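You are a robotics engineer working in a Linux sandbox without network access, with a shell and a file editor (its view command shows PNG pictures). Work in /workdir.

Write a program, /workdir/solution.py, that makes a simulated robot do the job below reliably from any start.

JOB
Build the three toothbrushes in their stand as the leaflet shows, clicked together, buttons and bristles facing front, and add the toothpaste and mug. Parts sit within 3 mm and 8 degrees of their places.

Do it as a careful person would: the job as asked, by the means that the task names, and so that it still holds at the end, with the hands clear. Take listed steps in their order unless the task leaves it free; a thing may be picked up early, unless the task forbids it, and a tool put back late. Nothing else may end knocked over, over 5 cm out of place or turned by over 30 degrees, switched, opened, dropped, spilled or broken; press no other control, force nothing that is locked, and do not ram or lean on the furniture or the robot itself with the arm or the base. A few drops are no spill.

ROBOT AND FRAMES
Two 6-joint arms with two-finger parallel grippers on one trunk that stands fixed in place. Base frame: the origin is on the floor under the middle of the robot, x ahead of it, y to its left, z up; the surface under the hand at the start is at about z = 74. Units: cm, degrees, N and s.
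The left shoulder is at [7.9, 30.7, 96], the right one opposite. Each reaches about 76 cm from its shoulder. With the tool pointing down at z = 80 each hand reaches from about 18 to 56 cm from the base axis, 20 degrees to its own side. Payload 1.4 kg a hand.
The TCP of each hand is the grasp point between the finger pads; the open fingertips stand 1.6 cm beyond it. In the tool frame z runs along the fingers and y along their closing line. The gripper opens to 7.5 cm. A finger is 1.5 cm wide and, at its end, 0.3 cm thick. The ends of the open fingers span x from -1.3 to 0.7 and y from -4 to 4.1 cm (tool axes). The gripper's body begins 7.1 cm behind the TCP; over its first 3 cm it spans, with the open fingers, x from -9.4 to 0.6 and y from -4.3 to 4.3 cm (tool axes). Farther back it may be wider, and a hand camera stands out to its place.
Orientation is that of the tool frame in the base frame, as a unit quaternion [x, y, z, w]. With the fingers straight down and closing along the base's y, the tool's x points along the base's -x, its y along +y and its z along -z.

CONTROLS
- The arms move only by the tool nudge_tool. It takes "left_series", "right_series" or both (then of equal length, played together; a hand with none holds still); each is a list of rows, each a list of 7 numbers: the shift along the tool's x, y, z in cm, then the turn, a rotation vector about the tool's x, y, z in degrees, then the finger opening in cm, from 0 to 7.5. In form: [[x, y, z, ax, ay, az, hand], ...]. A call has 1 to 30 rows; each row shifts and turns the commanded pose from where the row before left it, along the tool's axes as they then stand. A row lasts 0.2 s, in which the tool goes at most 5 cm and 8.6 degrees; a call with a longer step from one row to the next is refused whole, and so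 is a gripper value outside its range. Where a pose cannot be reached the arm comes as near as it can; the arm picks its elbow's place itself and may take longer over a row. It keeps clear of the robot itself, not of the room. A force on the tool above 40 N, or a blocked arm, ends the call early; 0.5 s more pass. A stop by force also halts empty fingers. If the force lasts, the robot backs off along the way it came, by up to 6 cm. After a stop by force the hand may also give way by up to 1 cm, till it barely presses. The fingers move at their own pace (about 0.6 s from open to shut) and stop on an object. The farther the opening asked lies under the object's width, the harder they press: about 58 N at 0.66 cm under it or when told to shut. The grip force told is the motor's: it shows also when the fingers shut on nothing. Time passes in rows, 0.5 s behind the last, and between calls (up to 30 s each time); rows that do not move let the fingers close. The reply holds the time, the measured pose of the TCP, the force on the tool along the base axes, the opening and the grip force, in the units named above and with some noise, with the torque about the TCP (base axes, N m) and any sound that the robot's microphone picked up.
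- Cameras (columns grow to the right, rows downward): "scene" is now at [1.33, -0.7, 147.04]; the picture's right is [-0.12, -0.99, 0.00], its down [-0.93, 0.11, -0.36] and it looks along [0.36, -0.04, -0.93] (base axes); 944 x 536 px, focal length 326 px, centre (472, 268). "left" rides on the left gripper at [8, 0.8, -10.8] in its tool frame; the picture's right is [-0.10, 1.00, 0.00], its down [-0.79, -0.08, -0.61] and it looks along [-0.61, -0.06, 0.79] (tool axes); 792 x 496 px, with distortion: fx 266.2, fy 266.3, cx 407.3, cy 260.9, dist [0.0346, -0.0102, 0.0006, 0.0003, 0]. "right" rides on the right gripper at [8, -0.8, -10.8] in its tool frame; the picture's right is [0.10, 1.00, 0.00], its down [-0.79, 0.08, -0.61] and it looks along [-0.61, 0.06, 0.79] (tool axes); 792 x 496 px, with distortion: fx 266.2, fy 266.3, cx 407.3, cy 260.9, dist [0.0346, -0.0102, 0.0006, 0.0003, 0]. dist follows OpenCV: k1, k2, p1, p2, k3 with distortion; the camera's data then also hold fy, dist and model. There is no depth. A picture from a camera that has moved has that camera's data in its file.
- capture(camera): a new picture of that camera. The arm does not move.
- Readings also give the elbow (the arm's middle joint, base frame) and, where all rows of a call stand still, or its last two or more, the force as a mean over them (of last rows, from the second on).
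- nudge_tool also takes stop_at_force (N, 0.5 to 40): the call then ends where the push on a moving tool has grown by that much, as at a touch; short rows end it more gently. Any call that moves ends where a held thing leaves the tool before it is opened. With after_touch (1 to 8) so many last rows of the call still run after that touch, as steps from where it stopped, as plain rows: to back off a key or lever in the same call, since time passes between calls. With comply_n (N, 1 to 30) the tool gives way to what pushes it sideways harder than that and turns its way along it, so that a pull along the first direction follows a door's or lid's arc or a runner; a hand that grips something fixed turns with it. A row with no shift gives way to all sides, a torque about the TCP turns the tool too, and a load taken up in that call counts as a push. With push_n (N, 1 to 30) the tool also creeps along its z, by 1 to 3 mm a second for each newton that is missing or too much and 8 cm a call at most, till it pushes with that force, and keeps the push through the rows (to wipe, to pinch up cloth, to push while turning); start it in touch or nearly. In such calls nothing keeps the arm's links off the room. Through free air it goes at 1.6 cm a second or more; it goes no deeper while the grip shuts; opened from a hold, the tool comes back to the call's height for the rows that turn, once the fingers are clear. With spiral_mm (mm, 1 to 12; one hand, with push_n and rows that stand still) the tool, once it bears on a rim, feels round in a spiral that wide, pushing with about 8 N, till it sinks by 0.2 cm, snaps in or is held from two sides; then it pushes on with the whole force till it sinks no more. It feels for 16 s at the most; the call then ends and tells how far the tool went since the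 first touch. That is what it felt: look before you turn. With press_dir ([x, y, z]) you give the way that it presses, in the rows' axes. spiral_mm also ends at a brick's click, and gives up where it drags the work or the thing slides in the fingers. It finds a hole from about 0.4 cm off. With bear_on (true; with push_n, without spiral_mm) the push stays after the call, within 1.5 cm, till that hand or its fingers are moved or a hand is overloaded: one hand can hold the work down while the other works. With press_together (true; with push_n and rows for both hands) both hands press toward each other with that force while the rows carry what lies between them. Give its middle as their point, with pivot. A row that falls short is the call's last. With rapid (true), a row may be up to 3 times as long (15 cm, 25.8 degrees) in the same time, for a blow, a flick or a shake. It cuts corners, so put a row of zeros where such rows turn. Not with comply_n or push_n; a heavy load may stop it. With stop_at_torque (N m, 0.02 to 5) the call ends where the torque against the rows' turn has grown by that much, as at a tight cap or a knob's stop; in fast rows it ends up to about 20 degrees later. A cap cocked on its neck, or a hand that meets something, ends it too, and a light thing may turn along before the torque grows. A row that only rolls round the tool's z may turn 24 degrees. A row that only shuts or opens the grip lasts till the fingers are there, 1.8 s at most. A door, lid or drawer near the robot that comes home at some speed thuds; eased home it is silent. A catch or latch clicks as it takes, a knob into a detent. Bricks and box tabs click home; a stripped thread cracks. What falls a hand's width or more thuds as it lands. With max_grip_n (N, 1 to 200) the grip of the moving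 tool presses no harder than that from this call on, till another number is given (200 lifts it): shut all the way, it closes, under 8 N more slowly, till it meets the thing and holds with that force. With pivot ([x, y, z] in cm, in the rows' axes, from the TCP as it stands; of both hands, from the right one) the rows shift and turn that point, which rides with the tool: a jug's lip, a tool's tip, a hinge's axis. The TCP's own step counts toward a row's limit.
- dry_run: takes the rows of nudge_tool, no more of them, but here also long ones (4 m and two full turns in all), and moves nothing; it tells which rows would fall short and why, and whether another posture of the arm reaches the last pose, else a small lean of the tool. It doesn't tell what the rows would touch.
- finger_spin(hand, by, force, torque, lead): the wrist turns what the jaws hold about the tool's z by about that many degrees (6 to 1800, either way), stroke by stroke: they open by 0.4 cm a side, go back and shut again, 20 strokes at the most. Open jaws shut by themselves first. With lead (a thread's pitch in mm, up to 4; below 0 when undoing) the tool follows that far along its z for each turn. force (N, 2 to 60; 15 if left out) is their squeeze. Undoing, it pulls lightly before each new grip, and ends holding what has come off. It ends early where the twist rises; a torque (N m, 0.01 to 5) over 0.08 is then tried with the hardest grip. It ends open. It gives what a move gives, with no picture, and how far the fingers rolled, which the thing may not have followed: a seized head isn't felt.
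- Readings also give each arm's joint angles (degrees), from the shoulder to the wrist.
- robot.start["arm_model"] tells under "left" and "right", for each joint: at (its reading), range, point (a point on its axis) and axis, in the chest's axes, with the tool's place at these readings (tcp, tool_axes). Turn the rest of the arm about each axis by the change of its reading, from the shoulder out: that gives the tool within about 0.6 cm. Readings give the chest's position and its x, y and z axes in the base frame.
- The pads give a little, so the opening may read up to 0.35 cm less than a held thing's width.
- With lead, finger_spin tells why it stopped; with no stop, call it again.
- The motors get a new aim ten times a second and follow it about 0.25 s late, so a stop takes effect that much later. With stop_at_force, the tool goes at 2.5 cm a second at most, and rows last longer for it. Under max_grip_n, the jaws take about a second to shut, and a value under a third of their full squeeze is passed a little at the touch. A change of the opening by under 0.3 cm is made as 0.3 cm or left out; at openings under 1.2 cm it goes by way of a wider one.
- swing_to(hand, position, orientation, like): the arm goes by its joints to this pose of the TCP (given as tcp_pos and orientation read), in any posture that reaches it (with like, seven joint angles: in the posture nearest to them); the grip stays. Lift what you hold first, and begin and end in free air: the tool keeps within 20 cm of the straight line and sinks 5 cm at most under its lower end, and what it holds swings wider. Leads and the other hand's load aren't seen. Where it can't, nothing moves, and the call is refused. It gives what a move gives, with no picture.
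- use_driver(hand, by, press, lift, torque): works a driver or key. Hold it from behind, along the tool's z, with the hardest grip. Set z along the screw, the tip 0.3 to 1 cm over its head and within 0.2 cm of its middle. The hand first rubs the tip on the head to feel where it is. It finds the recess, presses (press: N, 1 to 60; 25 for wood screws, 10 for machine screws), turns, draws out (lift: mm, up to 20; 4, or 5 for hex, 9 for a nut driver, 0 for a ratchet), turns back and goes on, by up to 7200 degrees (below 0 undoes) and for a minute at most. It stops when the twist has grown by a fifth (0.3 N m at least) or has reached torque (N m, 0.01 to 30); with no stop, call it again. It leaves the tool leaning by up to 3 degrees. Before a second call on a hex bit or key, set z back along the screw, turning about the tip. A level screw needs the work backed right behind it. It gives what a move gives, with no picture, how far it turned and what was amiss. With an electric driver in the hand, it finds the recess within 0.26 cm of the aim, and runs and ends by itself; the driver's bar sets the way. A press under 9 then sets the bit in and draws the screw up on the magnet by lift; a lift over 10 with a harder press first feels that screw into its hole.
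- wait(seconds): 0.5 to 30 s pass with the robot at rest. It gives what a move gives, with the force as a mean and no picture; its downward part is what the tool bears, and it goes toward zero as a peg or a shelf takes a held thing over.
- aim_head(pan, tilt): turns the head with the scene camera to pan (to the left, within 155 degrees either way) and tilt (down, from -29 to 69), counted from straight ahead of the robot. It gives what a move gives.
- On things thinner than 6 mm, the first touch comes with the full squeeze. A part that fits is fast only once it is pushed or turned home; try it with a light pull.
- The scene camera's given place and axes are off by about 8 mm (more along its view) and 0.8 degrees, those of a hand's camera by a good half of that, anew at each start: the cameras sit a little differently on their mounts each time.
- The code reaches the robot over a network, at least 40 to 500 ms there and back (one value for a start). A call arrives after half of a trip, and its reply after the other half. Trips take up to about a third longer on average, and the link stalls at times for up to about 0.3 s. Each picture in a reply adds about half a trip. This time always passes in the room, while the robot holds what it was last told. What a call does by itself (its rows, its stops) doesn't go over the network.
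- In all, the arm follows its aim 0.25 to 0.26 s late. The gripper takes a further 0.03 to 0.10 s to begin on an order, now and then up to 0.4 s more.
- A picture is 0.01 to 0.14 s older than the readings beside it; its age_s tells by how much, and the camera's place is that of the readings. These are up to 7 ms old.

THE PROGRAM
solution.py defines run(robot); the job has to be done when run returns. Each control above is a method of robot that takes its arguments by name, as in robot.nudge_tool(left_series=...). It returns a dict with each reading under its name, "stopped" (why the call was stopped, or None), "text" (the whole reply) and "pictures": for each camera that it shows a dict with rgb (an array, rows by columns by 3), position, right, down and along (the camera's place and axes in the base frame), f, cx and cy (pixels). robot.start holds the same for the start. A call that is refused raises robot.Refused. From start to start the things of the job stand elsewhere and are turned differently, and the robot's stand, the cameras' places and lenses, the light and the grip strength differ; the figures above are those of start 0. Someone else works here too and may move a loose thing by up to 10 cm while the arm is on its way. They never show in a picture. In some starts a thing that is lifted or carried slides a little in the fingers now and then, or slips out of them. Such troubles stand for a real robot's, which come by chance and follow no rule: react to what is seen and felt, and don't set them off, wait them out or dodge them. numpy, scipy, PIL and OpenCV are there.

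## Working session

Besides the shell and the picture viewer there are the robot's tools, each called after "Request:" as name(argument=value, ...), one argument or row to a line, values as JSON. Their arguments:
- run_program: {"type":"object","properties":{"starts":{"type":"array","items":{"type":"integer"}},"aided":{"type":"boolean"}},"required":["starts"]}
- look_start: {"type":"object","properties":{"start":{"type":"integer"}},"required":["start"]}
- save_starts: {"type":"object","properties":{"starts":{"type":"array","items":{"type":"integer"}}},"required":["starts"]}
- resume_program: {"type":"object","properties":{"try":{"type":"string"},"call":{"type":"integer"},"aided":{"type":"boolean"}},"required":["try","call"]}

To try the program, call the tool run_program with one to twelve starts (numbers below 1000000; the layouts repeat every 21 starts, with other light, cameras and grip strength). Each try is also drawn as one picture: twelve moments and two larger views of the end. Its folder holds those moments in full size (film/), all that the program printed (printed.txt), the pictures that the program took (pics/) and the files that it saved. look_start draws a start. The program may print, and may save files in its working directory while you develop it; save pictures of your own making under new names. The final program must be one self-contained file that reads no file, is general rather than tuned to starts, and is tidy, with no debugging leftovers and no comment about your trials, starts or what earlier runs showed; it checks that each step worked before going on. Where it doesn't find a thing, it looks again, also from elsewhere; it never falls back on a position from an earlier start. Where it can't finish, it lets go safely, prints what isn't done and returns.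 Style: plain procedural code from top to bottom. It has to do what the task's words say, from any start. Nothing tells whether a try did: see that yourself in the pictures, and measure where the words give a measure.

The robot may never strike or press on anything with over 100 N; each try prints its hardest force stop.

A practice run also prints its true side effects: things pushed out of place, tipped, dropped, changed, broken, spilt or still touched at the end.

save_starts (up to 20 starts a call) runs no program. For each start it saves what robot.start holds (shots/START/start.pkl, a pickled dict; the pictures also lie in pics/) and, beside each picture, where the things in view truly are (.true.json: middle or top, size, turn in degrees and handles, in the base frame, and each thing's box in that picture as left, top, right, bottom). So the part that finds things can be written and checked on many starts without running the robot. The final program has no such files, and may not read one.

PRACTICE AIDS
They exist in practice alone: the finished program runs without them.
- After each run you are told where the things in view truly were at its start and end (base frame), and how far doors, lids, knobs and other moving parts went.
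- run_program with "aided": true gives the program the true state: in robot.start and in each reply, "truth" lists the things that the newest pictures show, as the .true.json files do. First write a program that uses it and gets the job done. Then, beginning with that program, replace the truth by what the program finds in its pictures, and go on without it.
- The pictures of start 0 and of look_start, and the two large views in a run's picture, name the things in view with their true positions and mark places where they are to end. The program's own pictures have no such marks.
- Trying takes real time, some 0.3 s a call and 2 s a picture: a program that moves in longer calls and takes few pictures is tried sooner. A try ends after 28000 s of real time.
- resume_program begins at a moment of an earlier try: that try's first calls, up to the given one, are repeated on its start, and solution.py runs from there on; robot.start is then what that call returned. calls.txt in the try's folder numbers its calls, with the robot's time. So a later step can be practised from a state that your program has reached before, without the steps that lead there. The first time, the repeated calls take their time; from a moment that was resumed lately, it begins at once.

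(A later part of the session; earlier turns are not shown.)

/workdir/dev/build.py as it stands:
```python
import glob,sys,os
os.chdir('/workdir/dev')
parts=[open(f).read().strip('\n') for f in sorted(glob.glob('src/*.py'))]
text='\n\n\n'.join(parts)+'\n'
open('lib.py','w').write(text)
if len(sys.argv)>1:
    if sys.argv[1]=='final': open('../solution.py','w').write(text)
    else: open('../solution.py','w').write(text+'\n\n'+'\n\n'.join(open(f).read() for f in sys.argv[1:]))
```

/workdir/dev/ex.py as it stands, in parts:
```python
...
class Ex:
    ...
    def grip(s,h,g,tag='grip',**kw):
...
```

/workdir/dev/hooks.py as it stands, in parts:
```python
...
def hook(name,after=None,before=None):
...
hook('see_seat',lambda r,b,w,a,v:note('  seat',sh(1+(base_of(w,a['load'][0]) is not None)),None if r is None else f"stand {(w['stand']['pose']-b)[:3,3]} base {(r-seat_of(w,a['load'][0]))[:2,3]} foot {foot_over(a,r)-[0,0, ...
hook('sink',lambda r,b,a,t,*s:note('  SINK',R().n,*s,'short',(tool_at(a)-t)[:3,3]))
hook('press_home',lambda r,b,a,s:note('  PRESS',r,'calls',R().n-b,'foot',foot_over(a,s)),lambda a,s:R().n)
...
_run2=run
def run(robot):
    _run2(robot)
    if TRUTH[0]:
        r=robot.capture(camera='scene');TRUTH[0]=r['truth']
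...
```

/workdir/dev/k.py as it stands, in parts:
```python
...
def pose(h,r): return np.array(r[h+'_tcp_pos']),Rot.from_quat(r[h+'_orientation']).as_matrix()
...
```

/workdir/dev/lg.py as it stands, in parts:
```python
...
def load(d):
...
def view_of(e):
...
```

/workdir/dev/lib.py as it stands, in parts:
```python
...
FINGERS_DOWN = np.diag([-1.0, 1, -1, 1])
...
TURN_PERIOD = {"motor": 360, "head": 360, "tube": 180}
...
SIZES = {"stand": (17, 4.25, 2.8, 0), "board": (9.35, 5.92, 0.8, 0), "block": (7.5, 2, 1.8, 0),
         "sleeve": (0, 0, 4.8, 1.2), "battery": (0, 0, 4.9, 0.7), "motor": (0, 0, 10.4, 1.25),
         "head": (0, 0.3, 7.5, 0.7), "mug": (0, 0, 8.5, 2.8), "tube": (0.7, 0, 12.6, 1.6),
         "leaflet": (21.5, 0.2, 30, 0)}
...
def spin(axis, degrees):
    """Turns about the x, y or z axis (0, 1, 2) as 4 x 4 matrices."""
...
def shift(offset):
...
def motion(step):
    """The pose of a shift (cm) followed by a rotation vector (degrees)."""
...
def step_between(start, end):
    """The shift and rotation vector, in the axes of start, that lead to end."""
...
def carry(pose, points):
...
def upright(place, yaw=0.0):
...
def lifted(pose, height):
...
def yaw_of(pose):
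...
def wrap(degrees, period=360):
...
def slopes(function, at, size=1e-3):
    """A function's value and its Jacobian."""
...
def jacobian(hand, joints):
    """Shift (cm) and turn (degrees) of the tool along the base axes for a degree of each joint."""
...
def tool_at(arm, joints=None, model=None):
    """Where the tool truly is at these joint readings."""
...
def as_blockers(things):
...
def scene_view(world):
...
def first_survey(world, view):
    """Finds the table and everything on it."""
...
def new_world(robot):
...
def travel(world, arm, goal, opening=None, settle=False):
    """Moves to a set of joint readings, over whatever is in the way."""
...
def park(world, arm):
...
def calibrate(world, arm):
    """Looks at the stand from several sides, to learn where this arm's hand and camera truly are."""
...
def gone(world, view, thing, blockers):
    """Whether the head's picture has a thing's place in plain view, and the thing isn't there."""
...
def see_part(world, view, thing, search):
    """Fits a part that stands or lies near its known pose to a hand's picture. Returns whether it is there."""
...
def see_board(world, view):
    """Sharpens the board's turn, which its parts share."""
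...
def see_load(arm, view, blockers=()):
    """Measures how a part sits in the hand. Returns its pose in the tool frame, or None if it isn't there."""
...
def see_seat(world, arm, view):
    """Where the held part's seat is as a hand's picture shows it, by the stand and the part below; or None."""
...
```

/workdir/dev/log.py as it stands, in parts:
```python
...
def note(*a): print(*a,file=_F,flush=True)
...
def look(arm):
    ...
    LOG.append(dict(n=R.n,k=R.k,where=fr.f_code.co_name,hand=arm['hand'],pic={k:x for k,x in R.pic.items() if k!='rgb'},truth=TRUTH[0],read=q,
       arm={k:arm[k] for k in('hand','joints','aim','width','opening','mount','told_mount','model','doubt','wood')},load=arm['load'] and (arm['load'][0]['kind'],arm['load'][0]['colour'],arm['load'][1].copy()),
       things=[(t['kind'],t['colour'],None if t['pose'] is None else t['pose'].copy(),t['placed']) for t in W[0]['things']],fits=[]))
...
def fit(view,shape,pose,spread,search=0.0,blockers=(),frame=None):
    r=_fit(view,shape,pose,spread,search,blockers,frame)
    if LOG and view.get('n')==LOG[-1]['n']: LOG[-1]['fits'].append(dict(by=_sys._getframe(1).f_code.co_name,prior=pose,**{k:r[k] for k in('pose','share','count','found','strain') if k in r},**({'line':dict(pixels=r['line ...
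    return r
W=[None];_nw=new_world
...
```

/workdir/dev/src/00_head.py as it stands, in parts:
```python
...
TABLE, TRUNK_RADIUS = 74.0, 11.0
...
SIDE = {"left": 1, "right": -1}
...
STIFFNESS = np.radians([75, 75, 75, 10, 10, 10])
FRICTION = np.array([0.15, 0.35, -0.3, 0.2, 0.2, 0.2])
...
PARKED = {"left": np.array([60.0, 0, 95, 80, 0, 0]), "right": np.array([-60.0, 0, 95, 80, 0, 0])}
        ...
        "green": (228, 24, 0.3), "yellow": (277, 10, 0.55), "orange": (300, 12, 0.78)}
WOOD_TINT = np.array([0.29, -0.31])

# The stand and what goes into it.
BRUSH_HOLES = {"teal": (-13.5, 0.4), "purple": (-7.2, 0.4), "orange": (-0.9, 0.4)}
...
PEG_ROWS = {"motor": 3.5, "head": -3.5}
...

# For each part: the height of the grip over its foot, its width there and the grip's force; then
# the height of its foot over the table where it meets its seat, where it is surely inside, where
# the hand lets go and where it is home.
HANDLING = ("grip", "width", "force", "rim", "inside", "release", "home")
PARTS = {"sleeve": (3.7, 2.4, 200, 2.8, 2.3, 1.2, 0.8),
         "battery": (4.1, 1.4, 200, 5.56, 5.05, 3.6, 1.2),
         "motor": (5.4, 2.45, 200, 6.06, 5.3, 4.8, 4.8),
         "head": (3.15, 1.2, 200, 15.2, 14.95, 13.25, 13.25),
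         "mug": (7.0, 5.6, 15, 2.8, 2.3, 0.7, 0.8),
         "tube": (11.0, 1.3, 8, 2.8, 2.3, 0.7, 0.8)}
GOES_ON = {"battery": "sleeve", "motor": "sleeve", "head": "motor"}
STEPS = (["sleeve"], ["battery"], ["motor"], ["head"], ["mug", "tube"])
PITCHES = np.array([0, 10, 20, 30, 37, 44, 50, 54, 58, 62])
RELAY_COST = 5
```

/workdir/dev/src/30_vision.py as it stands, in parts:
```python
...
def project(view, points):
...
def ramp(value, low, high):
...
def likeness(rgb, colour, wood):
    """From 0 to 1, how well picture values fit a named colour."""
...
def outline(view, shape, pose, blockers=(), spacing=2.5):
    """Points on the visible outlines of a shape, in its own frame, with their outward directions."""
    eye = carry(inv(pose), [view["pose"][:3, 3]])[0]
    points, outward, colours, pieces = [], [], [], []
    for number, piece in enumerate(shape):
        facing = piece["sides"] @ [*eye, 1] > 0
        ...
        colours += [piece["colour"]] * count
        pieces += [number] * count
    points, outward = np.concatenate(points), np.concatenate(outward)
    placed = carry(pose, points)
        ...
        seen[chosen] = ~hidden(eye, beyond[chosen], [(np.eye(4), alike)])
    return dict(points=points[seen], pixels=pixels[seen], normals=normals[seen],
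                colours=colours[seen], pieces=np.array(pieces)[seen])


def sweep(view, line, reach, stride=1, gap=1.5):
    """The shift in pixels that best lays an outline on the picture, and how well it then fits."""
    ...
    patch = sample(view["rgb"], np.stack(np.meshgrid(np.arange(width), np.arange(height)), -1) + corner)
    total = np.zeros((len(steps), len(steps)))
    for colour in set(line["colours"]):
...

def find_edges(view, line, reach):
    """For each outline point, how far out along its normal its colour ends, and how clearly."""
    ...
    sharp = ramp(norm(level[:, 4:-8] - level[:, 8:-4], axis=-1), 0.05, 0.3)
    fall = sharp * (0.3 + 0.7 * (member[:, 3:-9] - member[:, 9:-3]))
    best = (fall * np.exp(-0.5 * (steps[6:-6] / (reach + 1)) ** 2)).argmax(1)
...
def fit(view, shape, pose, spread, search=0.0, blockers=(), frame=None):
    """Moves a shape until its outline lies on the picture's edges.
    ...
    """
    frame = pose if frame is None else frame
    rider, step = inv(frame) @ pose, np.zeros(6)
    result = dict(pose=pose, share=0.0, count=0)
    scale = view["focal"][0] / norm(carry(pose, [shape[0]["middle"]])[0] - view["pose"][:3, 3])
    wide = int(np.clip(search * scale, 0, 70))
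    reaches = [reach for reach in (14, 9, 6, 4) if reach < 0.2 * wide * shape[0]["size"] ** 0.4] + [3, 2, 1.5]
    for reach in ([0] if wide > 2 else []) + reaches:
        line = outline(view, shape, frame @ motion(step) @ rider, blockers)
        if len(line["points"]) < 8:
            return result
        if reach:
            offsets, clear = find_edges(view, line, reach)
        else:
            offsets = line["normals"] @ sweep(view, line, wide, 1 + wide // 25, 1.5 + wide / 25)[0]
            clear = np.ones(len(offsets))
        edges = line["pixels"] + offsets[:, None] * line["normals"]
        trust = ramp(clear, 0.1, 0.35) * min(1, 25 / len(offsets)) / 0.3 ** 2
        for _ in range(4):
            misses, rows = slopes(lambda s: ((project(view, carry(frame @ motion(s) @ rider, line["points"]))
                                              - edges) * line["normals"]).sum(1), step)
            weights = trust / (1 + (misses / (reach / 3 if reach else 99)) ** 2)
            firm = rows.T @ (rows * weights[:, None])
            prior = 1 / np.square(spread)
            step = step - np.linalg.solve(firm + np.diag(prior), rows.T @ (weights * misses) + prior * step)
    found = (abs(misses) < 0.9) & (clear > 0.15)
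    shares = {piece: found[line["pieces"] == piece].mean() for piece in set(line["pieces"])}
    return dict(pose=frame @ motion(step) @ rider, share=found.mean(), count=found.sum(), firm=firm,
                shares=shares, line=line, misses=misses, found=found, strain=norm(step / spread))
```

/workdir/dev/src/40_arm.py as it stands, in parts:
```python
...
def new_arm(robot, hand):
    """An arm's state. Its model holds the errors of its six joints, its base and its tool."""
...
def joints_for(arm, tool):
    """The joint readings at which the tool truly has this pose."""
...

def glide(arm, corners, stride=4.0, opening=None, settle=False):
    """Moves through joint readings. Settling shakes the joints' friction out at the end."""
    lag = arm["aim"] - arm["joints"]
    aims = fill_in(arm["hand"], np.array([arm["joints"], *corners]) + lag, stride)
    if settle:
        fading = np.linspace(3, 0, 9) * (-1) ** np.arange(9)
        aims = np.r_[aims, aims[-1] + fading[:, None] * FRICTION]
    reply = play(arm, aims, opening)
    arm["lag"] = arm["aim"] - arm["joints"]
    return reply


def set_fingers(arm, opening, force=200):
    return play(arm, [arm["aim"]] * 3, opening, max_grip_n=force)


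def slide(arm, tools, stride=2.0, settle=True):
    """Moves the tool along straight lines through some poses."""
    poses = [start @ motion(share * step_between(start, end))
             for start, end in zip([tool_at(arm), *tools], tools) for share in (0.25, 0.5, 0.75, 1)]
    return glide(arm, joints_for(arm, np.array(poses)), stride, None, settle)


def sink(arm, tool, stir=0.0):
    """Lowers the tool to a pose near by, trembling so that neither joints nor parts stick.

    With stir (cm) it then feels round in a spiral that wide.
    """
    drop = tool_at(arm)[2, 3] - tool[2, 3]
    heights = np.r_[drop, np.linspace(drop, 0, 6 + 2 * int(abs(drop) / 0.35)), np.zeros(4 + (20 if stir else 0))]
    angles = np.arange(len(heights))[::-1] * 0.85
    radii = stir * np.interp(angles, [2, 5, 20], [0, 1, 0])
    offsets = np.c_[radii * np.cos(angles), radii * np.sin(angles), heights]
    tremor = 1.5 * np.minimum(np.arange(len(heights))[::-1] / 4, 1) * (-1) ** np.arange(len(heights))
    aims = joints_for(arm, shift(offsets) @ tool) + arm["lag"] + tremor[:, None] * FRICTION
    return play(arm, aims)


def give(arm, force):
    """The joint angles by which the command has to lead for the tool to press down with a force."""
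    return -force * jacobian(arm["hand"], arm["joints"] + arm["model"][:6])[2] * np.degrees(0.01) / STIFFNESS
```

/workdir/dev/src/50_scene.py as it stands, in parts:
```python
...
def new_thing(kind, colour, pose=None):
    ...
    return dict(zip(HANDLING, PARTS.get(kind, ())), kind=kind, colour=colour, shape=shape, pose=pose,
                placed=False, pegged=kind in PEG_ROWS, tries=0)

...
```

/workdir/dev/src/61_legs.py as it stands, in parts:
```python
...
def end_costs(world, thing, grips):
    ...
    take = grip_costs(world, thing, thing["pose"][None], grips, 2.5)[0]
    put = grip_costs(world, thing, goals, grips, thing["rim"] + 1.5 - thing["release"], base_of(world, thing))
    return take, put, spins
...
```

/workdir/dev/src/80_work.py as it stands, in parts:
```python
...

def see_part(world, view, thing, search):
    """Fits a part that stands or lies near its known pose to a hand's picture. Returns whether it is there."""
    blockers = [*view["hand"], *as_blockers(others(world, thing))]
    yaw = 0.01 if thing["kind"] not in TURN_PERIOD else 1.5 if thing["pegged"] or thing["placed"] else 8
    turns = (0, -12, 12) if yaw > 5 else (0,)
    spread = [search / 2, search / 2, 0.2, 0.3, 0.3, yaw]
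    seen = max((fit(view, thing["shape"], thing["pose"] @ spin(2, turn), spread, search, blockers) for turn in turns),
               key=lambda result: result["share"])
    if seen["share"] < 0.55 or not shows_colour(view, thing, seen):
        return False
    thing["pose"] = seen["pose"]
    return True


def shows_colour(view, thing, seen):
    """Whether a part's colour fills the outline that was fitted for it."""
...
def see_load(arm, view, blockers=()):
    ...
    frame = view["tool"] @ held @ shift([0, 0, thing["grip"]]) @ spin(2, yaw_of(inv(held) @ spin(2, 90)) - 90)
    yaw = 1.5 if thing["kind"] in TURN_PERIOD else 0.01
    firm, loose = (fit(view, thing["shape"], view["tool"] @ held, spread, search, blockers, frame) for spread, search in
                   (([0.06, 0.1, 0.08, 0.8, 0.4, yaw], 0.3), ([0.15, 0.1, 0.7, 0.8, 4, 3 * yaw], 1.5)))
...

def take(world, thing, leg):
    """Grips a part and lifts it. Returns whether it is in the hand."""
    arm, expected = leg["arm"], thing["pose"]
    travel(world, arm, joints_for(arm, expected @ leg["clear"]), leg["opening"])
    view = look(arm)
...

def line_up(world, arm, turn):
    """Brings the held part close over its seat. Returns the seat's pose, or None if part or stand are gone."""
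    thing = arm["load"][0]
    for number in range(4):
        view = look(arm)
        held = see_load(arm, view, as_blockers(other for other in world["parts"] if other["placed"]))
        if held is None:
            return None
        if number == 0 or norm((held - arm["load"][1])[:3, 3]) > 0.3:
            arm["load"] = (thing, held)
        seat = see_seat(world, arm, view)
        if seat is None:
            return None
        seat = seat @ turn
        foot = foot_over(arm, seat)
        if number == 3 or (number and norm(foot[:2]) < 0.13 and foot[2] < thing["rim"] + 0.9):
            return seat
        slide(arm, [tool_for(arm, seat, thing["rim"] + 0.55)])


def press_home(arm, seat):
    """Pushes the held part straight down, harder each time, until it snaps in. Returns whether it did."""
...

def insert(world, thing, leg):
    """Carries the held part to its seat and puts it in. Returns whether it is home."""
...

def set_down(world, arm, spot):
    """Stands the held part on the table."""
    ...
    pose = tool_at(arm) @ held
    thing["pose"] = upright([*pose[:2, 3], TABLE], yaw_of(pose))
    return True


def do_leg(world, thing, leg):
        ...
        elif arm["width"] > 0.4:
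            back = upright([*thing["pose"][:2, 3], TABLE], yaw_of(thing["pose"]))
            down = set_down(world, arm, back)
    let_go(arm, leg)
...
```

View /workdir/dev/a.png

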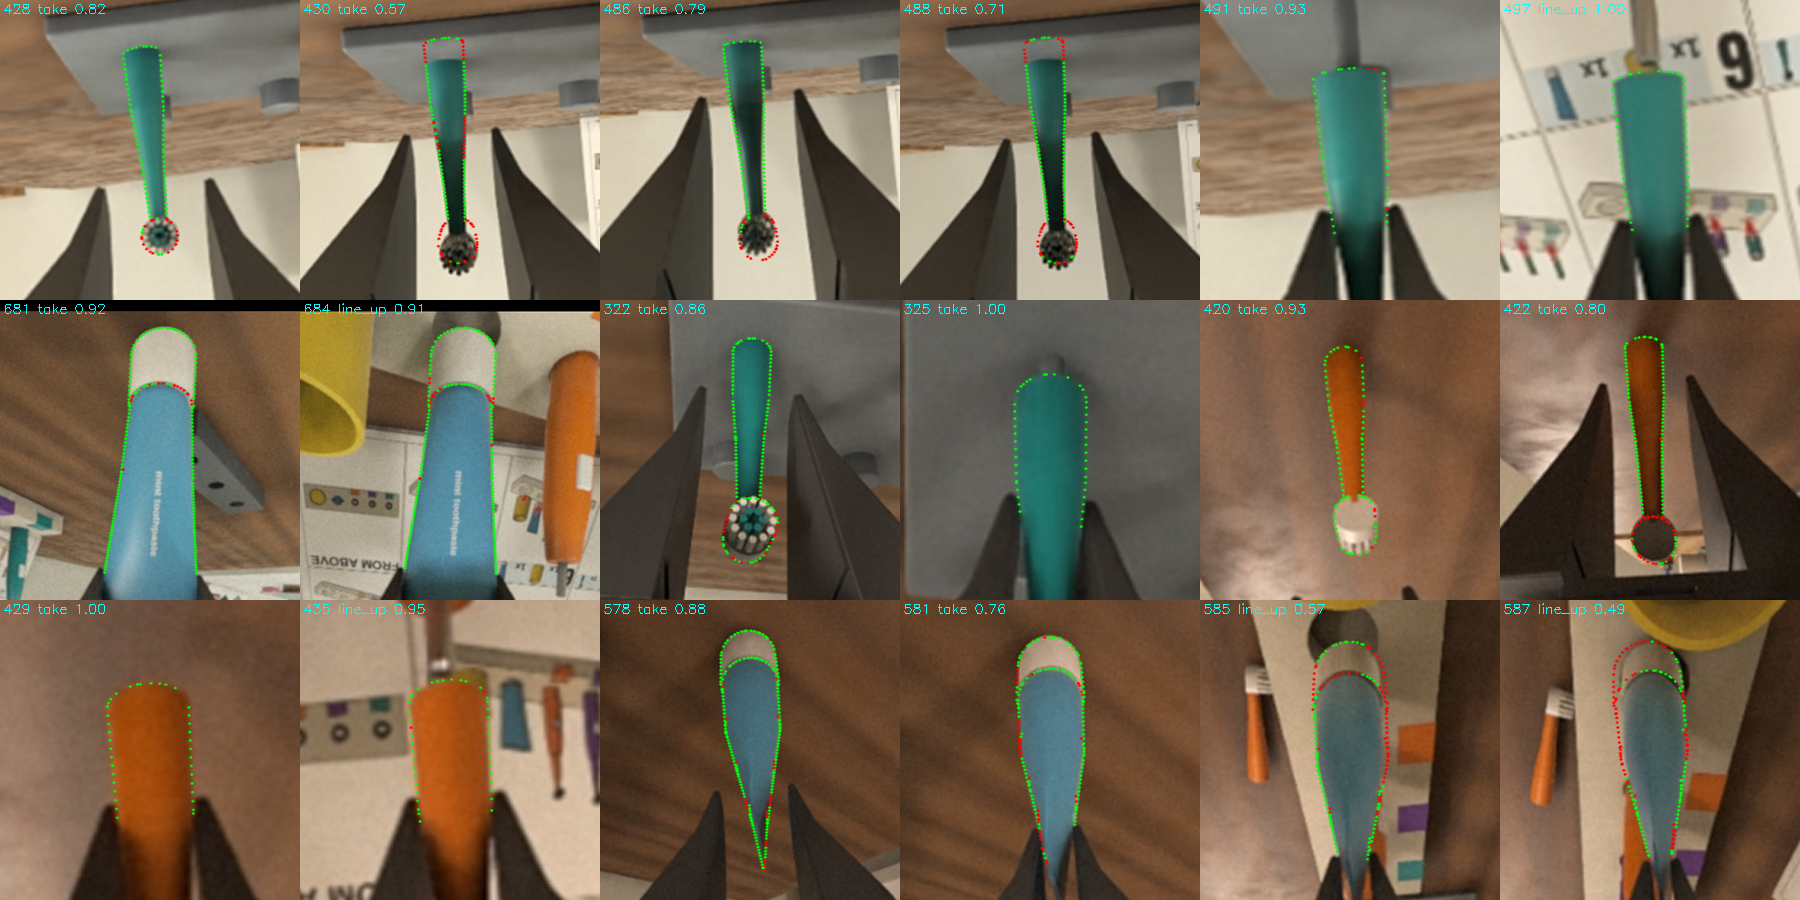

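```bash
cd /workdir/dev; cat > t33.py <<'E'
import sys,importlib
from lg import *
import lib
NAMES={'sleeve':'battery sleeve','battery':'toothbrush battery','motor':'motor unit','head':'brush head','tube':'toothpaste tube','mug':'tooth mug'}
def world_of(e):
    w=new_world(None)
    for t,(k,c,p,placed) in zip(w['things'],e['things']): t.update(pose=p,placed=placed,pegged=t['pegged'] and not placed and p is not None and p[2,3]>74.4)
    w['table']=np.array([[20,-65],[90,65.]]);return w
def picks(d):
    L=load(d);out=[]
    for i,e in enumerate(L):
        if e['where']=='take' and e['load'] and i+1<len(L) and L[i+1]['where']=='line_up':
            j=i
            while L[j-1]['where']=='take' and not L[j-1]['load'] and (j==i or L[j]['n']-L[j-1]['n']==2): j-=1
            k=i+1
            while k+1<len(L) and L[k+1]['where']=='line_up' and k<i+2: k+=1
            out.append((L[j:i],e,L[i+1:k+1]))
    return out
def err(w,e,kind,p,tool):
    T=e['truth'];s=[t for t in T if t['name']=='toothbrush stand'];c=[t for t in T if t['name']==NAMES[kind]]
    if not s or not c: return None
    TS=upright([*s[0]['centre'][:2],74],s[0]['yaw']);p=TS@inv(w['stand']['pose'])@p
    mid=carry(p,[[0,-0.23*(kind=='head'),SIZES[kind][2]/2]])[0];t=min(c,key=lambda t:norm(t['centre']-mid))
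    F=upright([0,0,0],yaw_of(tool@FINGERS_DOWN))[:3,:3].T;d=F@(t['centre']-mid)
    return np.r_[d[:2],t['foot_top_z'][0]-p[2,3]+0.01,wrap(t['yaw']-yaw_of(p),TURN_PERIOD[kind]) if kind in TURN_PERIOD else 0]
if __name__=='__main__':
  R={}
  for d in sys.argv[2:] or ('014_start44','014_start46','013_start24','013_start39'):
    for sees,lift,lines in picks(d):
        kind,col=lift['load'][:2]
        if sys.argv[1]!='all' and kind not in sys.argv[1]: continue
        w=world_of(sees[0]);grip=carry(tool_at(sees[-1]['arm']),[[0,0,0]])[0]
        t=min((t for t in w['parts'] if (t['kind'],t['colour'])==(kind,col) and t['pose'] is not None),key=lambda t:norm(t['pose'][:2,3]-grip[:2]))
        oks=[];p0=t['pose']
        for i,e in enumerate([sees[0],sees[-1]]):
            v=view_of(e)
            if t['pegged'] and (i==0 or hasattr(lib,'NEW')): see_board(w,v)
            oks.append(int(see_part(w,v,t,(2.0,0.6)[i])))
        held=inv(v['tool'])@t['pose'];held=shift([0,-carry(held,[[0,0,t['grip']]])[0,1],0])@held
        arm=dict(lift['arm'],load=(t,held));h=see_load(arm,view_of(lift));arm['load']=(t,h)
        e=lines[0];arm.update(e['arm']);v=view_of(e);w['stand']['pose']=e['things'][0][2]
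        h=see_load(arm,v,as_blockers(o for o in w['parts'] if o['placed']));arm['load']=(t,h);E=[]
        for e in lines:
            arm.update(e['arm']);v=view_of(e)
            if see_seat(w,arm,v) is not None:
                x=err(w,e,kind,v['tool']@h,v['tool'])
                if x is not None: E.append(x)
        if E:
            E=np.mean(E,0);R.setdefault(kind,[]).append(E)
            if sys.argv[1]!='all' or abs(E[:3]).max()>0.2 or abs(E[3])>3.5 or 0 in oks: print(d,lift['n'],kind,col,lift['hand'],'pitch %.0f'%np.degrees(np.arcsin(-v['tool'][2,0])),oks,E)
  for k,E in R.items(): print(k,len(E),'mean',np.mean(E,0),'rms',np.sqrt(np.mean(np.square(E),0)))
E
python3 build.py; time python3 t33.py all 2>&1 | tail -40
```

```text
014_start44 491 head teal left pitch 54 [1, 1] [ 0.82  0.08 -0.15 -6.77]
014_start44 681 tube blue right pitch 49 [1, 1] [-0.54 -0.06  0.62 13.55]
014_start44 746 tube blue right pitch 50 [1, 1] [-0.67 -0.06  0.63 14.02]
014_start44 810 tube blue right pitch 48 [1, 1] [-0.65 -0.17  0.62 18.09]
014_start44 874 tube blue right pitch 46 [1, 1] [-0.55 -0.17  0.24 17.98]
014_start44 935 tube blue right pitch 48 [1, 1] [-0.53 -0.17  0.03 14.56]
014_start46 429 head orange left pitch 30 [1, 1] [ 0.18 -0.02 -0.09 -4.08]
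014_start46 492 head orange left pitch 30 [1, 1] [ 0.23 -0.02 -0.12 -1.93]
014_start46 581 tube blue left pitch 16 [1, 1] [-0.54  0.06  0.95 -8.2 ]
sleeve 8 mean [ 0.07 -0.01 -0.02  0.  ] rms [0.09 0.06 0.04 0.  ]
battery 6 mean [ 0.06  0.01 -0.01  0.  ] rms [0.12 0.05 0.04 0.  ]
motor 7 mean [ 0.05 -0.   -0.03  0.71] rms [0.07 0.06 0.07 1.46]
head 5 mean [ 0.29  0.01 -0.09 -2.62] rms [0.39 0.04 0.1  3.69]
mug 2 mean [ 0.01 -0.01 -0.04  0.  ] rms [0.02 0.03 0.06 0.  ]
tube 6 mean [-0.58 -0.1   0.51 11.67] rms [ 0.58  0.13  0.6  14.77]
real	0m23.599s
user	0m23.482s
sys	0m0.252s
```

```bash
cd /workdir/dev; python3 - <<'E'
import re
s=open('src/30_vision.py').read()
s=s.replace('''    return dict(points=points[seen], pixels=pixels[seen], normals=normals[seen],
                colours=colours[seen], pieces=np.array(pieces)[seen])
''','''    weights = (np.maximum(normals[seen] @ normals[seen].T, 0) ** 6).sum(1) ** -0.6
    return dict(points=points[seen], pixels=pixels[seen], normals=normals[seen], colours=colours[seen],
                weights=weights / weights.sum())
''')
s=s.replace('''    """Points on the visible outlines of a shape, in its own frame, with their outward directions."""''','''    """Points on the visible outlines of a shape, in its own frame, with their outward directions.

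    Their weights let the short ends of a part count beside its long sides.
    """''')
s=s.replace('''    points, outward, colours, pieces = [], [], [], []
    for number, piece in enumerate(shape):''','''    points, outward, colours = [], [], []
    for piece in shape:''').replace('''        pieces += [number] * count
''','')
old=s[s.index('    total = np.zeros((len(steps), len(steps)))'):s.index('def find_edges')]
new='''    charts = {colour: likeness(patch, colour, view["wood"]) for colour in set(line["colours"])}
    total = np.zeros((len(steps), len(steps)))
    for pixel, normal, colour, weight in zip(line["pixels"] - corner, line["normals"], line["colours"], line["weights"]):
        inner, outer = (charts[colour][y - reach:y + reach + 1:stride, x - reach:x + reach + 1:stride]
                        for x, y in np.round([pixel - gap * normal, pixel + gap * normal]).astype(int))
        total += weight * np.maximum(inner - outer, -0.15)
    row, column = np.unravel_index(total.argmax(), total.shape)
    return steps[[column, row]], total.max()


'''
s=s.replace(old,new)
s=s.replace('fall = sharp * (0.3 + 0.7 * (member[:, 3:-9] - member[:, 9:-3]))','fall = sharp * (0.3 + 0.7 * np.maximum(member[:, 3:-9] - member[:, 9:-3], -0.1))')
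old=s[s.index('    frame = pose if frame is None else frame'):]
new='''    frame = pose if frame is None else frame
    rider, step, prior = inv(frame) @ pose, np.zeros(7), np.r_[spread, EDGE_BLUR] ** -2
    scale = view["focal"][0] / norm(carry(pose, [shape[0]["middle"]])[0] - view["pose"][:3, 3])
    wide = int(np.clip(search * scale, 0, 70))
    reaches = [reach for reach in (14, 9, 6) if reach < 0.2 * wide * shape[0]["size"] ** 0.4] + [4, 3, 2, 1.5]
    for reach in ([0] if wide > 2 else []) + reaches:
        line = outline(view, shape, frame @ motion(step[:6]) @ rider, blockers)
        if len(line["points"]) < 8:
            return dict(pose=pose, share=0.0, count=0)
        if reach:
            offsets, clear = find_edges(view, line, reach)
        else:
            offsets = line["normals"] @ sweep(view, line, wide, 1 + wide // 25, 1.5 + wide / 25)[0]
            clear = np.ones(len(offsets))
        edges = line["pixels"] + offsets[:, None] * line["normals"]
        trust = ramp(clear, 0.1, 0.35) * line["weights"] * min(len(offsets), 25) / 0.3 ** 2
        for _ in range(4):
            misses, rows = slopes(lambda s: s[6] + ((project(view, carry(frame @ motion(s[:6]) @ rider, line["points"]))
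                                                     - edges) * line["normals"]).sum(1), step)
            weights = trust / (1 + (misses / (reach / 3 if reach else 99)) ** 2)
            firm = rows.T @ (rows * weights[:, None])
            step = step - np.linalg.solve(firm + np.diag(prior), rows.T @ (weights * misses) + prior * step)
    found = (abs(misses) < 0.9) & (clear > 0.15)
    firm = firm[:6, :6] - np.outer(firm[6, :6], firm[6, :6]) / (firm[6, 6] + prior[6])
    return dict(pose=frame @ motion(step[:6]) @ rider, share=line["weights"] @ found, count=found.sum(), firm=firm,
                line=line, found=found, blur=step[6])
'''
s=s.replace(old,new)
open('src/30_vision.py','w').write(s)
s=open('src/00_head.py').read()
s=s.replace("WOOD_TINT = np.array([0.29, -0.31])\n","WOOD_TINT = np.array([0.29, -0.31])\nEDGE_BLUR = 0.3\n")
open('src/00_head.py','w').write(s)
s=open('src/50_scene.py').read()
s=s.replace("placed=False, pegged=kind in PEG_ROWS, tries=0)","placed=False, pegged=kind in PEG_ROWS, tries=0, yaw_doubt=0.7 if kind in PEG_ROWS else 10)")
open('src/50_scene.py','w').write(s)
s=open('src/80_work.py').read()
old=s[s.index('def see_part'):s.index('def shows_colour')]
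new='''def see_part(world, view, thing, search):
    """Fits a part that stands or lies near its known pose to a hand's picture. Returns whether it is there."""
    blockers = [*view["hand"], *as_blockers(others(world, thing))]
    yaw = thing["yaw_doubt"] if thing["kind"] in TURN_PERIOD else 0.01
    spread = np.array([search / 3, search / 3, 0.12, 0.3, 0.3, yaw])
    starts = [(0, 0), (0, search)] + [(-1.5 * yaw, search), (1.5 * yaw, search)] * (yaw > 5)
    seen = max((fit(view, thing["shape"], thing["pose"] @ spin(2, turn), spread, reach, blockers) for turn, reach in starts),
               key=lambda result: result["share"])
    if seen["share"] < 0.55 or not shows_colour(view, thing, seen):
        return False
    thing.update(pose=seen["pose"], yaw_doubt=min(yaw, 1 + 2 * inv(seen["firm"] + np.diag(spread ** -2))[5, 5] ** 0.5))
    return True


'''
s=s.replace(old,new)
old=s[s.index('    yaw = 1.5 if thing["kind"] in TURN_PERIOD else 0.01\n    firm, loose'):s.index('def take(')]
new='''    yaw = 1 if thing["kind"] in ("motor", "tube") else 0.01
    firm, loose = (fit(view, thing["shape"], view["tool"] @ held, spread, search, blockers, frame) for spread, search in
                   (([0.05, 0.15, 0.06, 2, 0.4, yaw], 0.6), ([0.1, 0.15, 0.6, 2, 3, yaw], 1.5)))
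    seen = loose if loose["share"] > firm["share"] + 0.1 else firm
    return inv(view["tool"]) @ (seen["pose"] if seen["share"] > 0.4 else view["tool"] @ held)


'''
s=s.replace(old,new)
open('src/80_work.py','w').write(s)
E
python3 build.py; time python3 t33.py all 2>&1 | tail -40
```

```text
014_start44 93 sleeve teal left pitch 50 [1, 1] [ 0.21 -0.03 -0.04  0.  ]
Traceback (most recent call last):
  File "/workdir/dev/t33.py", line 38, in <module>
    oks.append(int(see_part(w,v,t,(2.0,0.6)[i])))
                   ~~~~~~~~^^^^^^^^^^^^^^^^^^^^
  File "/workdir/dev/lib.py", line 1171, in see_part
    starts = [(0, 0), (0, search)] + [(-1.5 * yaw, search), (1.5 * yaw, search)] * (yaw > 5)
                                     ~~~~~~~~~~~~~~~~~~~~~~~~~~~~~~~~~~~~~~~~~~~~^~~~~~~~~~~
TypeError: can't multiply sequence by non-int of type 'numpy.bool'
real	0m11.169s
user	0m11.207s
sys	0m0.140s
```

```bash
cd /workdir/dev; sed -i 's/    starts = \[(0, 0), (0, search)\] + .*/    starts = [(0, 0), (0, search), (-1.5 * yaw, search), (1.5 * yaw, search)][:4 if yaw > 5 else 2]/' src/80_work.py; python3 build.py; time python3 t33.py all 2>&1 | tail -40
```

```text
014_start44 93 sleeve teal left pitch 50 [1, 1] [ 0.21 -0.03 -0.04  0.  ]
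014_start44 681 tube blue right pitch 49 [1, 1] [-0.1   0.01  0.17  6.62]
014_start44 874 tube blue right pitch 46 [1, 1] [-0.08 -0.08  0.08  8.4 ]
014_start44 935 tube blue right pitch 48 [1, 1] [-0.09 -0.1   0.1   6.26]
014_start46 492 head orange left pitch 30 [1, 1] [-0.09 -0.04  0.1  -7.62]
014_start46 581 tube blue left pitch 16 [1, 1] [-0.28 -0.    0.43 -0.43]
sleeve 8 mean [ 0.09 -0.01 -0.02  0.  ] rms [0.13 0.06 0.04 0.  ]
battery 6 mean [-0.01  0.    0.01  0.  ] rms [0.07 0.06 0.03 0.  ]
motor 7 mean [ 0.01 -0.   -0.01  0.7 ] rms [0.05 0.06 0.09 1.4 ]
head 5 mean [-0.    0.02  0.03 -1.31] rms [0.09 0.06 0.06 3.52]
mug 2 mean [ 0.02 -0.01 -0.04  0.  ] rms [0.02 0.03 0.05 0.  ]
tube 6 mean [-0.11 -0.04  0.16  4.31] rms [0.13 0.07 0.2  5.28]
real	0m26.377s
user	0m26.363s
sys	0m0.192s
```

```bash
cd /workdir/dev; python3 - <<'E'
s=open('src/40_arm.py').read()
old=s[s.index('def glide('):]
new='''def glide(arm, corners, stride=4.0, opening=None, settle=False):
    """Moves through joint readings.

    Settling shakes the joints' friction out at the end, and so shows how far they lag behind the command.
    """
    aims = fill_in(arm["hand"], np.array([arm["aim"], *(np.array(corners) + arm["lag"])]), stride)
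    far = abs(corners[-1] - arm["joints"]).max() > 12
    if settle:
        aims = np.r_[aims, aims[-1] + tremor(np.linspace(3, 0, 9))]
    reply = play(arm, aims, opening)
    if settle and not reply["stopped"]:
        arm["lag"] = arm["lag"] + (1 if far else 0.5) * (arm["aim"] - arm["joints"] - arm["lag"])
    return reply


def tremor(sizes):
    """Joint steps to and fro, in multiples of the joints' friction."""
    return np.outer(sizes * (-1) ** np.arange(len(sizes)), FRICTION)


def set_fingers(arm, opening, force=200):
    return play(arm, [arm["aim"]] * 3, opening, max_grip_n=force)


def slide(arm, tools, stride=2.0, settle=True):
    """Moves the tool along straight lines through some poses."""
    poses = [start @ motion(share * step_between(start, end))
             for start, end in zip([tool_at(arm), *tools], tools) for share in (0, 0.25, 0.5, 0.75, 1)]
    return glide(arm, joints_for(arm, np.array(poses)), stride, None, settle)


def give(arm, force):
    """The joint angles by which the command has to lead for the tool to press down with a force."""
    return -force * jacobian(arm["hand"], arm["joints"] + arm["model"][:6])[2] * np.degrees(0.01) / STIFFNESS


def sink(arm, tool, force=0.0):
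    """Lowers the tool to a pose near by and then presses down lightly, trembling so that nothing sticks."""
    drop = tool_at(arm)[2, 3] - tool[2, 3]
    heights = np.r_[np.linspace(drop, 0, 4 + int(abs(drop) / 0.3)), np.zeros(9)]
    forces = force * ramp(np.arange(len(heights))[::-1], 9, 6)
    aims = joints_for(arm, shift(np.outer(heights, [0, 0, 1])) @ tool) + arm["lag"] + np.outer(forces, give(arm, 1))
    sizes = np.r_[np.full(len(heights) - 9, 1.5), 2, 3, 3.5, 3.5, 3.5, 3.5, 2.5, 1.3, 0]
    return play(arm, aims + tremor(sizes))
'''
s=s.replace(old,new)
open('src/40_arm.py','w').write(s)

s=open('src/00_head.py').read()
old=s[s.index('# For each part: the height'):s.index('GOES_ON')]
new='''# For each part: the height of the grip over its foot, its width there and the grip's force; then
# the height of its foot over the table where it is clear of its seat, where it meets the seat's
# rim, where the hand lets go and where it is home.
HANDLING = ("grip", "width", "force", "hover", "rim", "release", "home")
PARTS = {"sleeve": (3.7, 2.4, 200, 3.6, 2.8, 1.2, 0.8),
         "battery": (4.1, 1.4, 200, 6.35, 5.56, 3.6, 1.2),
         "motor": (5.4, 2.45, 200, 6.7, 5.56, 4.8, 4.8),
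         "head": (3.15, 1.2, 200, 16.0, 15.2, 13.25, 13.25),
         "mug": (7.0, 5.6, 15, 3.6, 2.8, 0.7, 0.8),
         "tube": (11.0, 1.3, 8, 3.6, 2.8, 0.7, 0.8)}
FEELS = np.array([[(0, 0), (0.17, 0), (-0.17, 0), (0, 0.14), (0, -0.14)],
                  [(0, 0), (0.33, 0), (-0.33, 0), (0.15, -0.15), (-0.15, 0.15)],
                  [(0, 0), (0.15, 0.15), (-0.15, -0.15), (0.5, 0), (-0.5, 0)]])
'''
s=s.replace(old,new)
open('src/00_head.py','w').write(s)

s=open('src/61_legs.py').read()
s=s.replace('thing["rim"] + 1.5 - thing["release"]','thing["hover"] + 0.8 - thing["release"]')
open('src/61_legs.py','w').write(s)

s=open('src/80_work.py').read()
s=s.replace('''joints_for(arm, expected @ leg["clear"]), leg["opening"])''','''joints_for(arm, expected @ leg["clear"]), leg["opening"], settle=True)''')
old=s[s.index('def line_up'):s.index('def press_home')]
new='''def line_up(world, arm, turn):
    """Brings the held part close over its seat. Returns the seat's pose, or None if part or stand are gone."""
    thing, seats = arm["load"][0], []
    for number in range(2):
        view = look(arm)
        held = see_load(arm, view, as_blockers(other for other in world["parts"] if other["placed"]))
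        if held is None:
            return None
        arm["load"] = (thing, held)
        seat = see_seat(world, arm, view)
        if seat is None:
            return None
        seats.append(seat @ turn)
        if number == 0:
            slide(arm, [tool_for(arm, seats[0], thing["hover"])])
    return seats[1] @ motion(0.4 * step_between(seats[1], seats[0]))


'''
s=s.replace(old,new)
old=s[s.index('def insert'):s.index('def set_down')]
new='''def feel_in(arm, seat, offsets):
    """Lowers the held part at one spot after another. Returns the seat's pose where it goes in, or None."""
    thing = arm["load"][0]
    heading = spin(2, yaw_of(tool_at(arm) @ FINGERS_DOWN))
    for offset in offsets:
        guess = shift(heading[:3, :2] @ offset) @ seat
        slide(arm, [lifted(tool_at(arm), thing["hover"] - foot_over(arm, seat)[2]), tool_for(arm, guess, thing["hover"])])
        sink(arm, tool_for(arm, guess, thing["rim"] - 0.3), 1.5)
        foot = foot_over(arm, seat)
        if foot[2] < thing["rim"] - 0.3 and norm(foot[:2]) < 0.8:
            return seat @ shift([*foot[:2] / 2, 0])
    return None


def insert(world, thing, leg):
    """Carries the held part to its seat and puts it in. Returns whether it is home."""
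    arm = leg["arm"]
    travel(world, arm, joints_for(arm, tool_for(arm, seat_of(world, thing) @ leg["spin"], thing["hover"] + 1.3)), settle=True)
    for offsets in FEELS:
        seat = line_up(world, arm, leg["spin"])
        if seat is None:
            return False
        found = feel_in(arm, seat, offsets)
        if found is not None and thing["kind"] in PEG_ROWS:
            if press_home(arm, found):
                return True
        elif found is not None:
            sink(arm, tool_for(arm, found, thing["release"]), 0.5)
            if foot_over(arm, seat)[2] < thing["release"] + 0.55:
                return True
        slide(arm, [lifted(tool_at(arm), thing["hover"] + 1 - foot_over(arm, seat)[2])], 1.0)
    return False


'''
s=s.replace(old,new)
s=s.replace('''    thing["pose"] = upright([*pose[:2, 3], TABLE], yaw_of(pose))
    return True
''','''    thing.update(pose=upright([*pose[:2, 3], TABLE], yaw_of(pose)), yaw_doubt=2)
    return True


def spare_spot(world, thing, leg):
    """A free spot on the table that the hand reaches with its present grip, or None."""
    spots = upright(free_spots(world, thing)[:, None], np.arange(0, 360, 15)).reshape(-1, 4, 4)
    grip = {name: np.array([leg[name]]) for name in ("tool", "clear", "opening")}
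    costs = grip_costs(world, thing, spots, grip, 2.5)[:, list(SIDE).index(leg["arm"]["hand"]), 0]
    costs += norm(spots[:, :3, 3] - tool_at(leg["arm"])[:3, 3], axis=1) / 20
    return spots[costs.argmin()] if np.isfinite(costs).any() else None
''')
s=s.replace('''            back = upright([*thing["pose"][:2, 3], TABLE], yaw_of(thing["pose"]))
            down = set_down(world, arm, back)''','''            down = set_down(world, arm, spare_spot(world, thing, leg))''')
open('src/80_work.py','w').write(s)

s=open('hooks.py').read()
s=s.replace("""hook('sink',lambda r,b,a,t,*s:note('  SINK',R().n,*s,'short',(tool_at(a)-t)[:3,3]))""",
"""def _sk(r,b,a,t,*s):
    F=upright([0,0,0],yaw_of(t@FINGERS_DOWN))[:3,:3].T;th=a['load'][0];S=seat_of(W[0],th)
    rel=lambda T:F@((T@a['load'][1])[:3,3]-S[:3,3])+[0,0,th['home']-th['rim']]
    if norm(rel(t)[:2])>3: return note('  SINK',R().n,'short',(tool_at(a)-t)[:3,3])
    x=''
    if PEEK and th['kind']=='head':
        q=a['joints'];look(a);a['joints']=q
        x=[(k['name'][:5],k['centre'],k['foot_top_z'][0],k['tilt'],k['yaw']) for k in TRUTH[0] or [] if k['name'] in ('motor unit','brush head') and norm(np.array(k['centre'][:2])-S[:2,3])<2.5]
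    note('  SINK',R().n,*s,'aim',rel(t),'from',rel(b),'end',rel(tool_at(a)),x)
PEEK=False
hook('sink',_sk,lambda a,*_:tool_at(a))""")
s=s.replace("def run(robot):\n    _run2(robot)\n    if TRUTH[0]:","def run(robot):\n    _run2(robot)\n    if TRUTH[0] and FINAL:").replace("PEEK=False","PEEK=False;FINAL=True")
open('hooks.py','w').write(s)
s=open('log.py').read()
s=s.replace("for k in('hand','joints','aim','width','opening','mount','told_mount','model','doubt','wood')},load","for k in('hand','joints','aim','lag','width','opening','mount','told_mount','model','doubt','wood')},extra=dict(table=W[0].get('table'),scene_error=W[0]['scene_error'],state=[(t['pegged'],t['yaw_doubt']) for t in W[0]['things']]),load").replace("'found','strain')","'found','blur')")
open('log.py','w').write(s)
E
cat > x3.py <<'E'
# one brush only
PEEK=True;FINAL=False
def _run(robot):
    world = new_world(robot)
    world["arms"] = {hand: new_arm(robot, hand) for hand in SIDE}
    for hand, arm in world["arms"].items():
        glide(arm, [PARKED[hand]])
    robot.aim_head(pan=0, tilt=55)
    first_survey(world, scene_view(world))
    for arm in world["arms"].values():
        calibrate(world, arm)
        park(world, arm)
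    for kind in ('sleeve','battery','motor','head'):
        thing=[t for t in world['parts'] if t['kind']==kind and t['hole']=='teal'][0]
        for k in range(3):
            leg=plan_leg(world,thing)
            if leg is None: return
            do_leg(world,thing,leg)
            if thing['placed'] or thing['pose'] is None: break
        if not thing['placed']: return
E
python3 build.py log.py hooks.py x3.py
```

```text
(no output)
```

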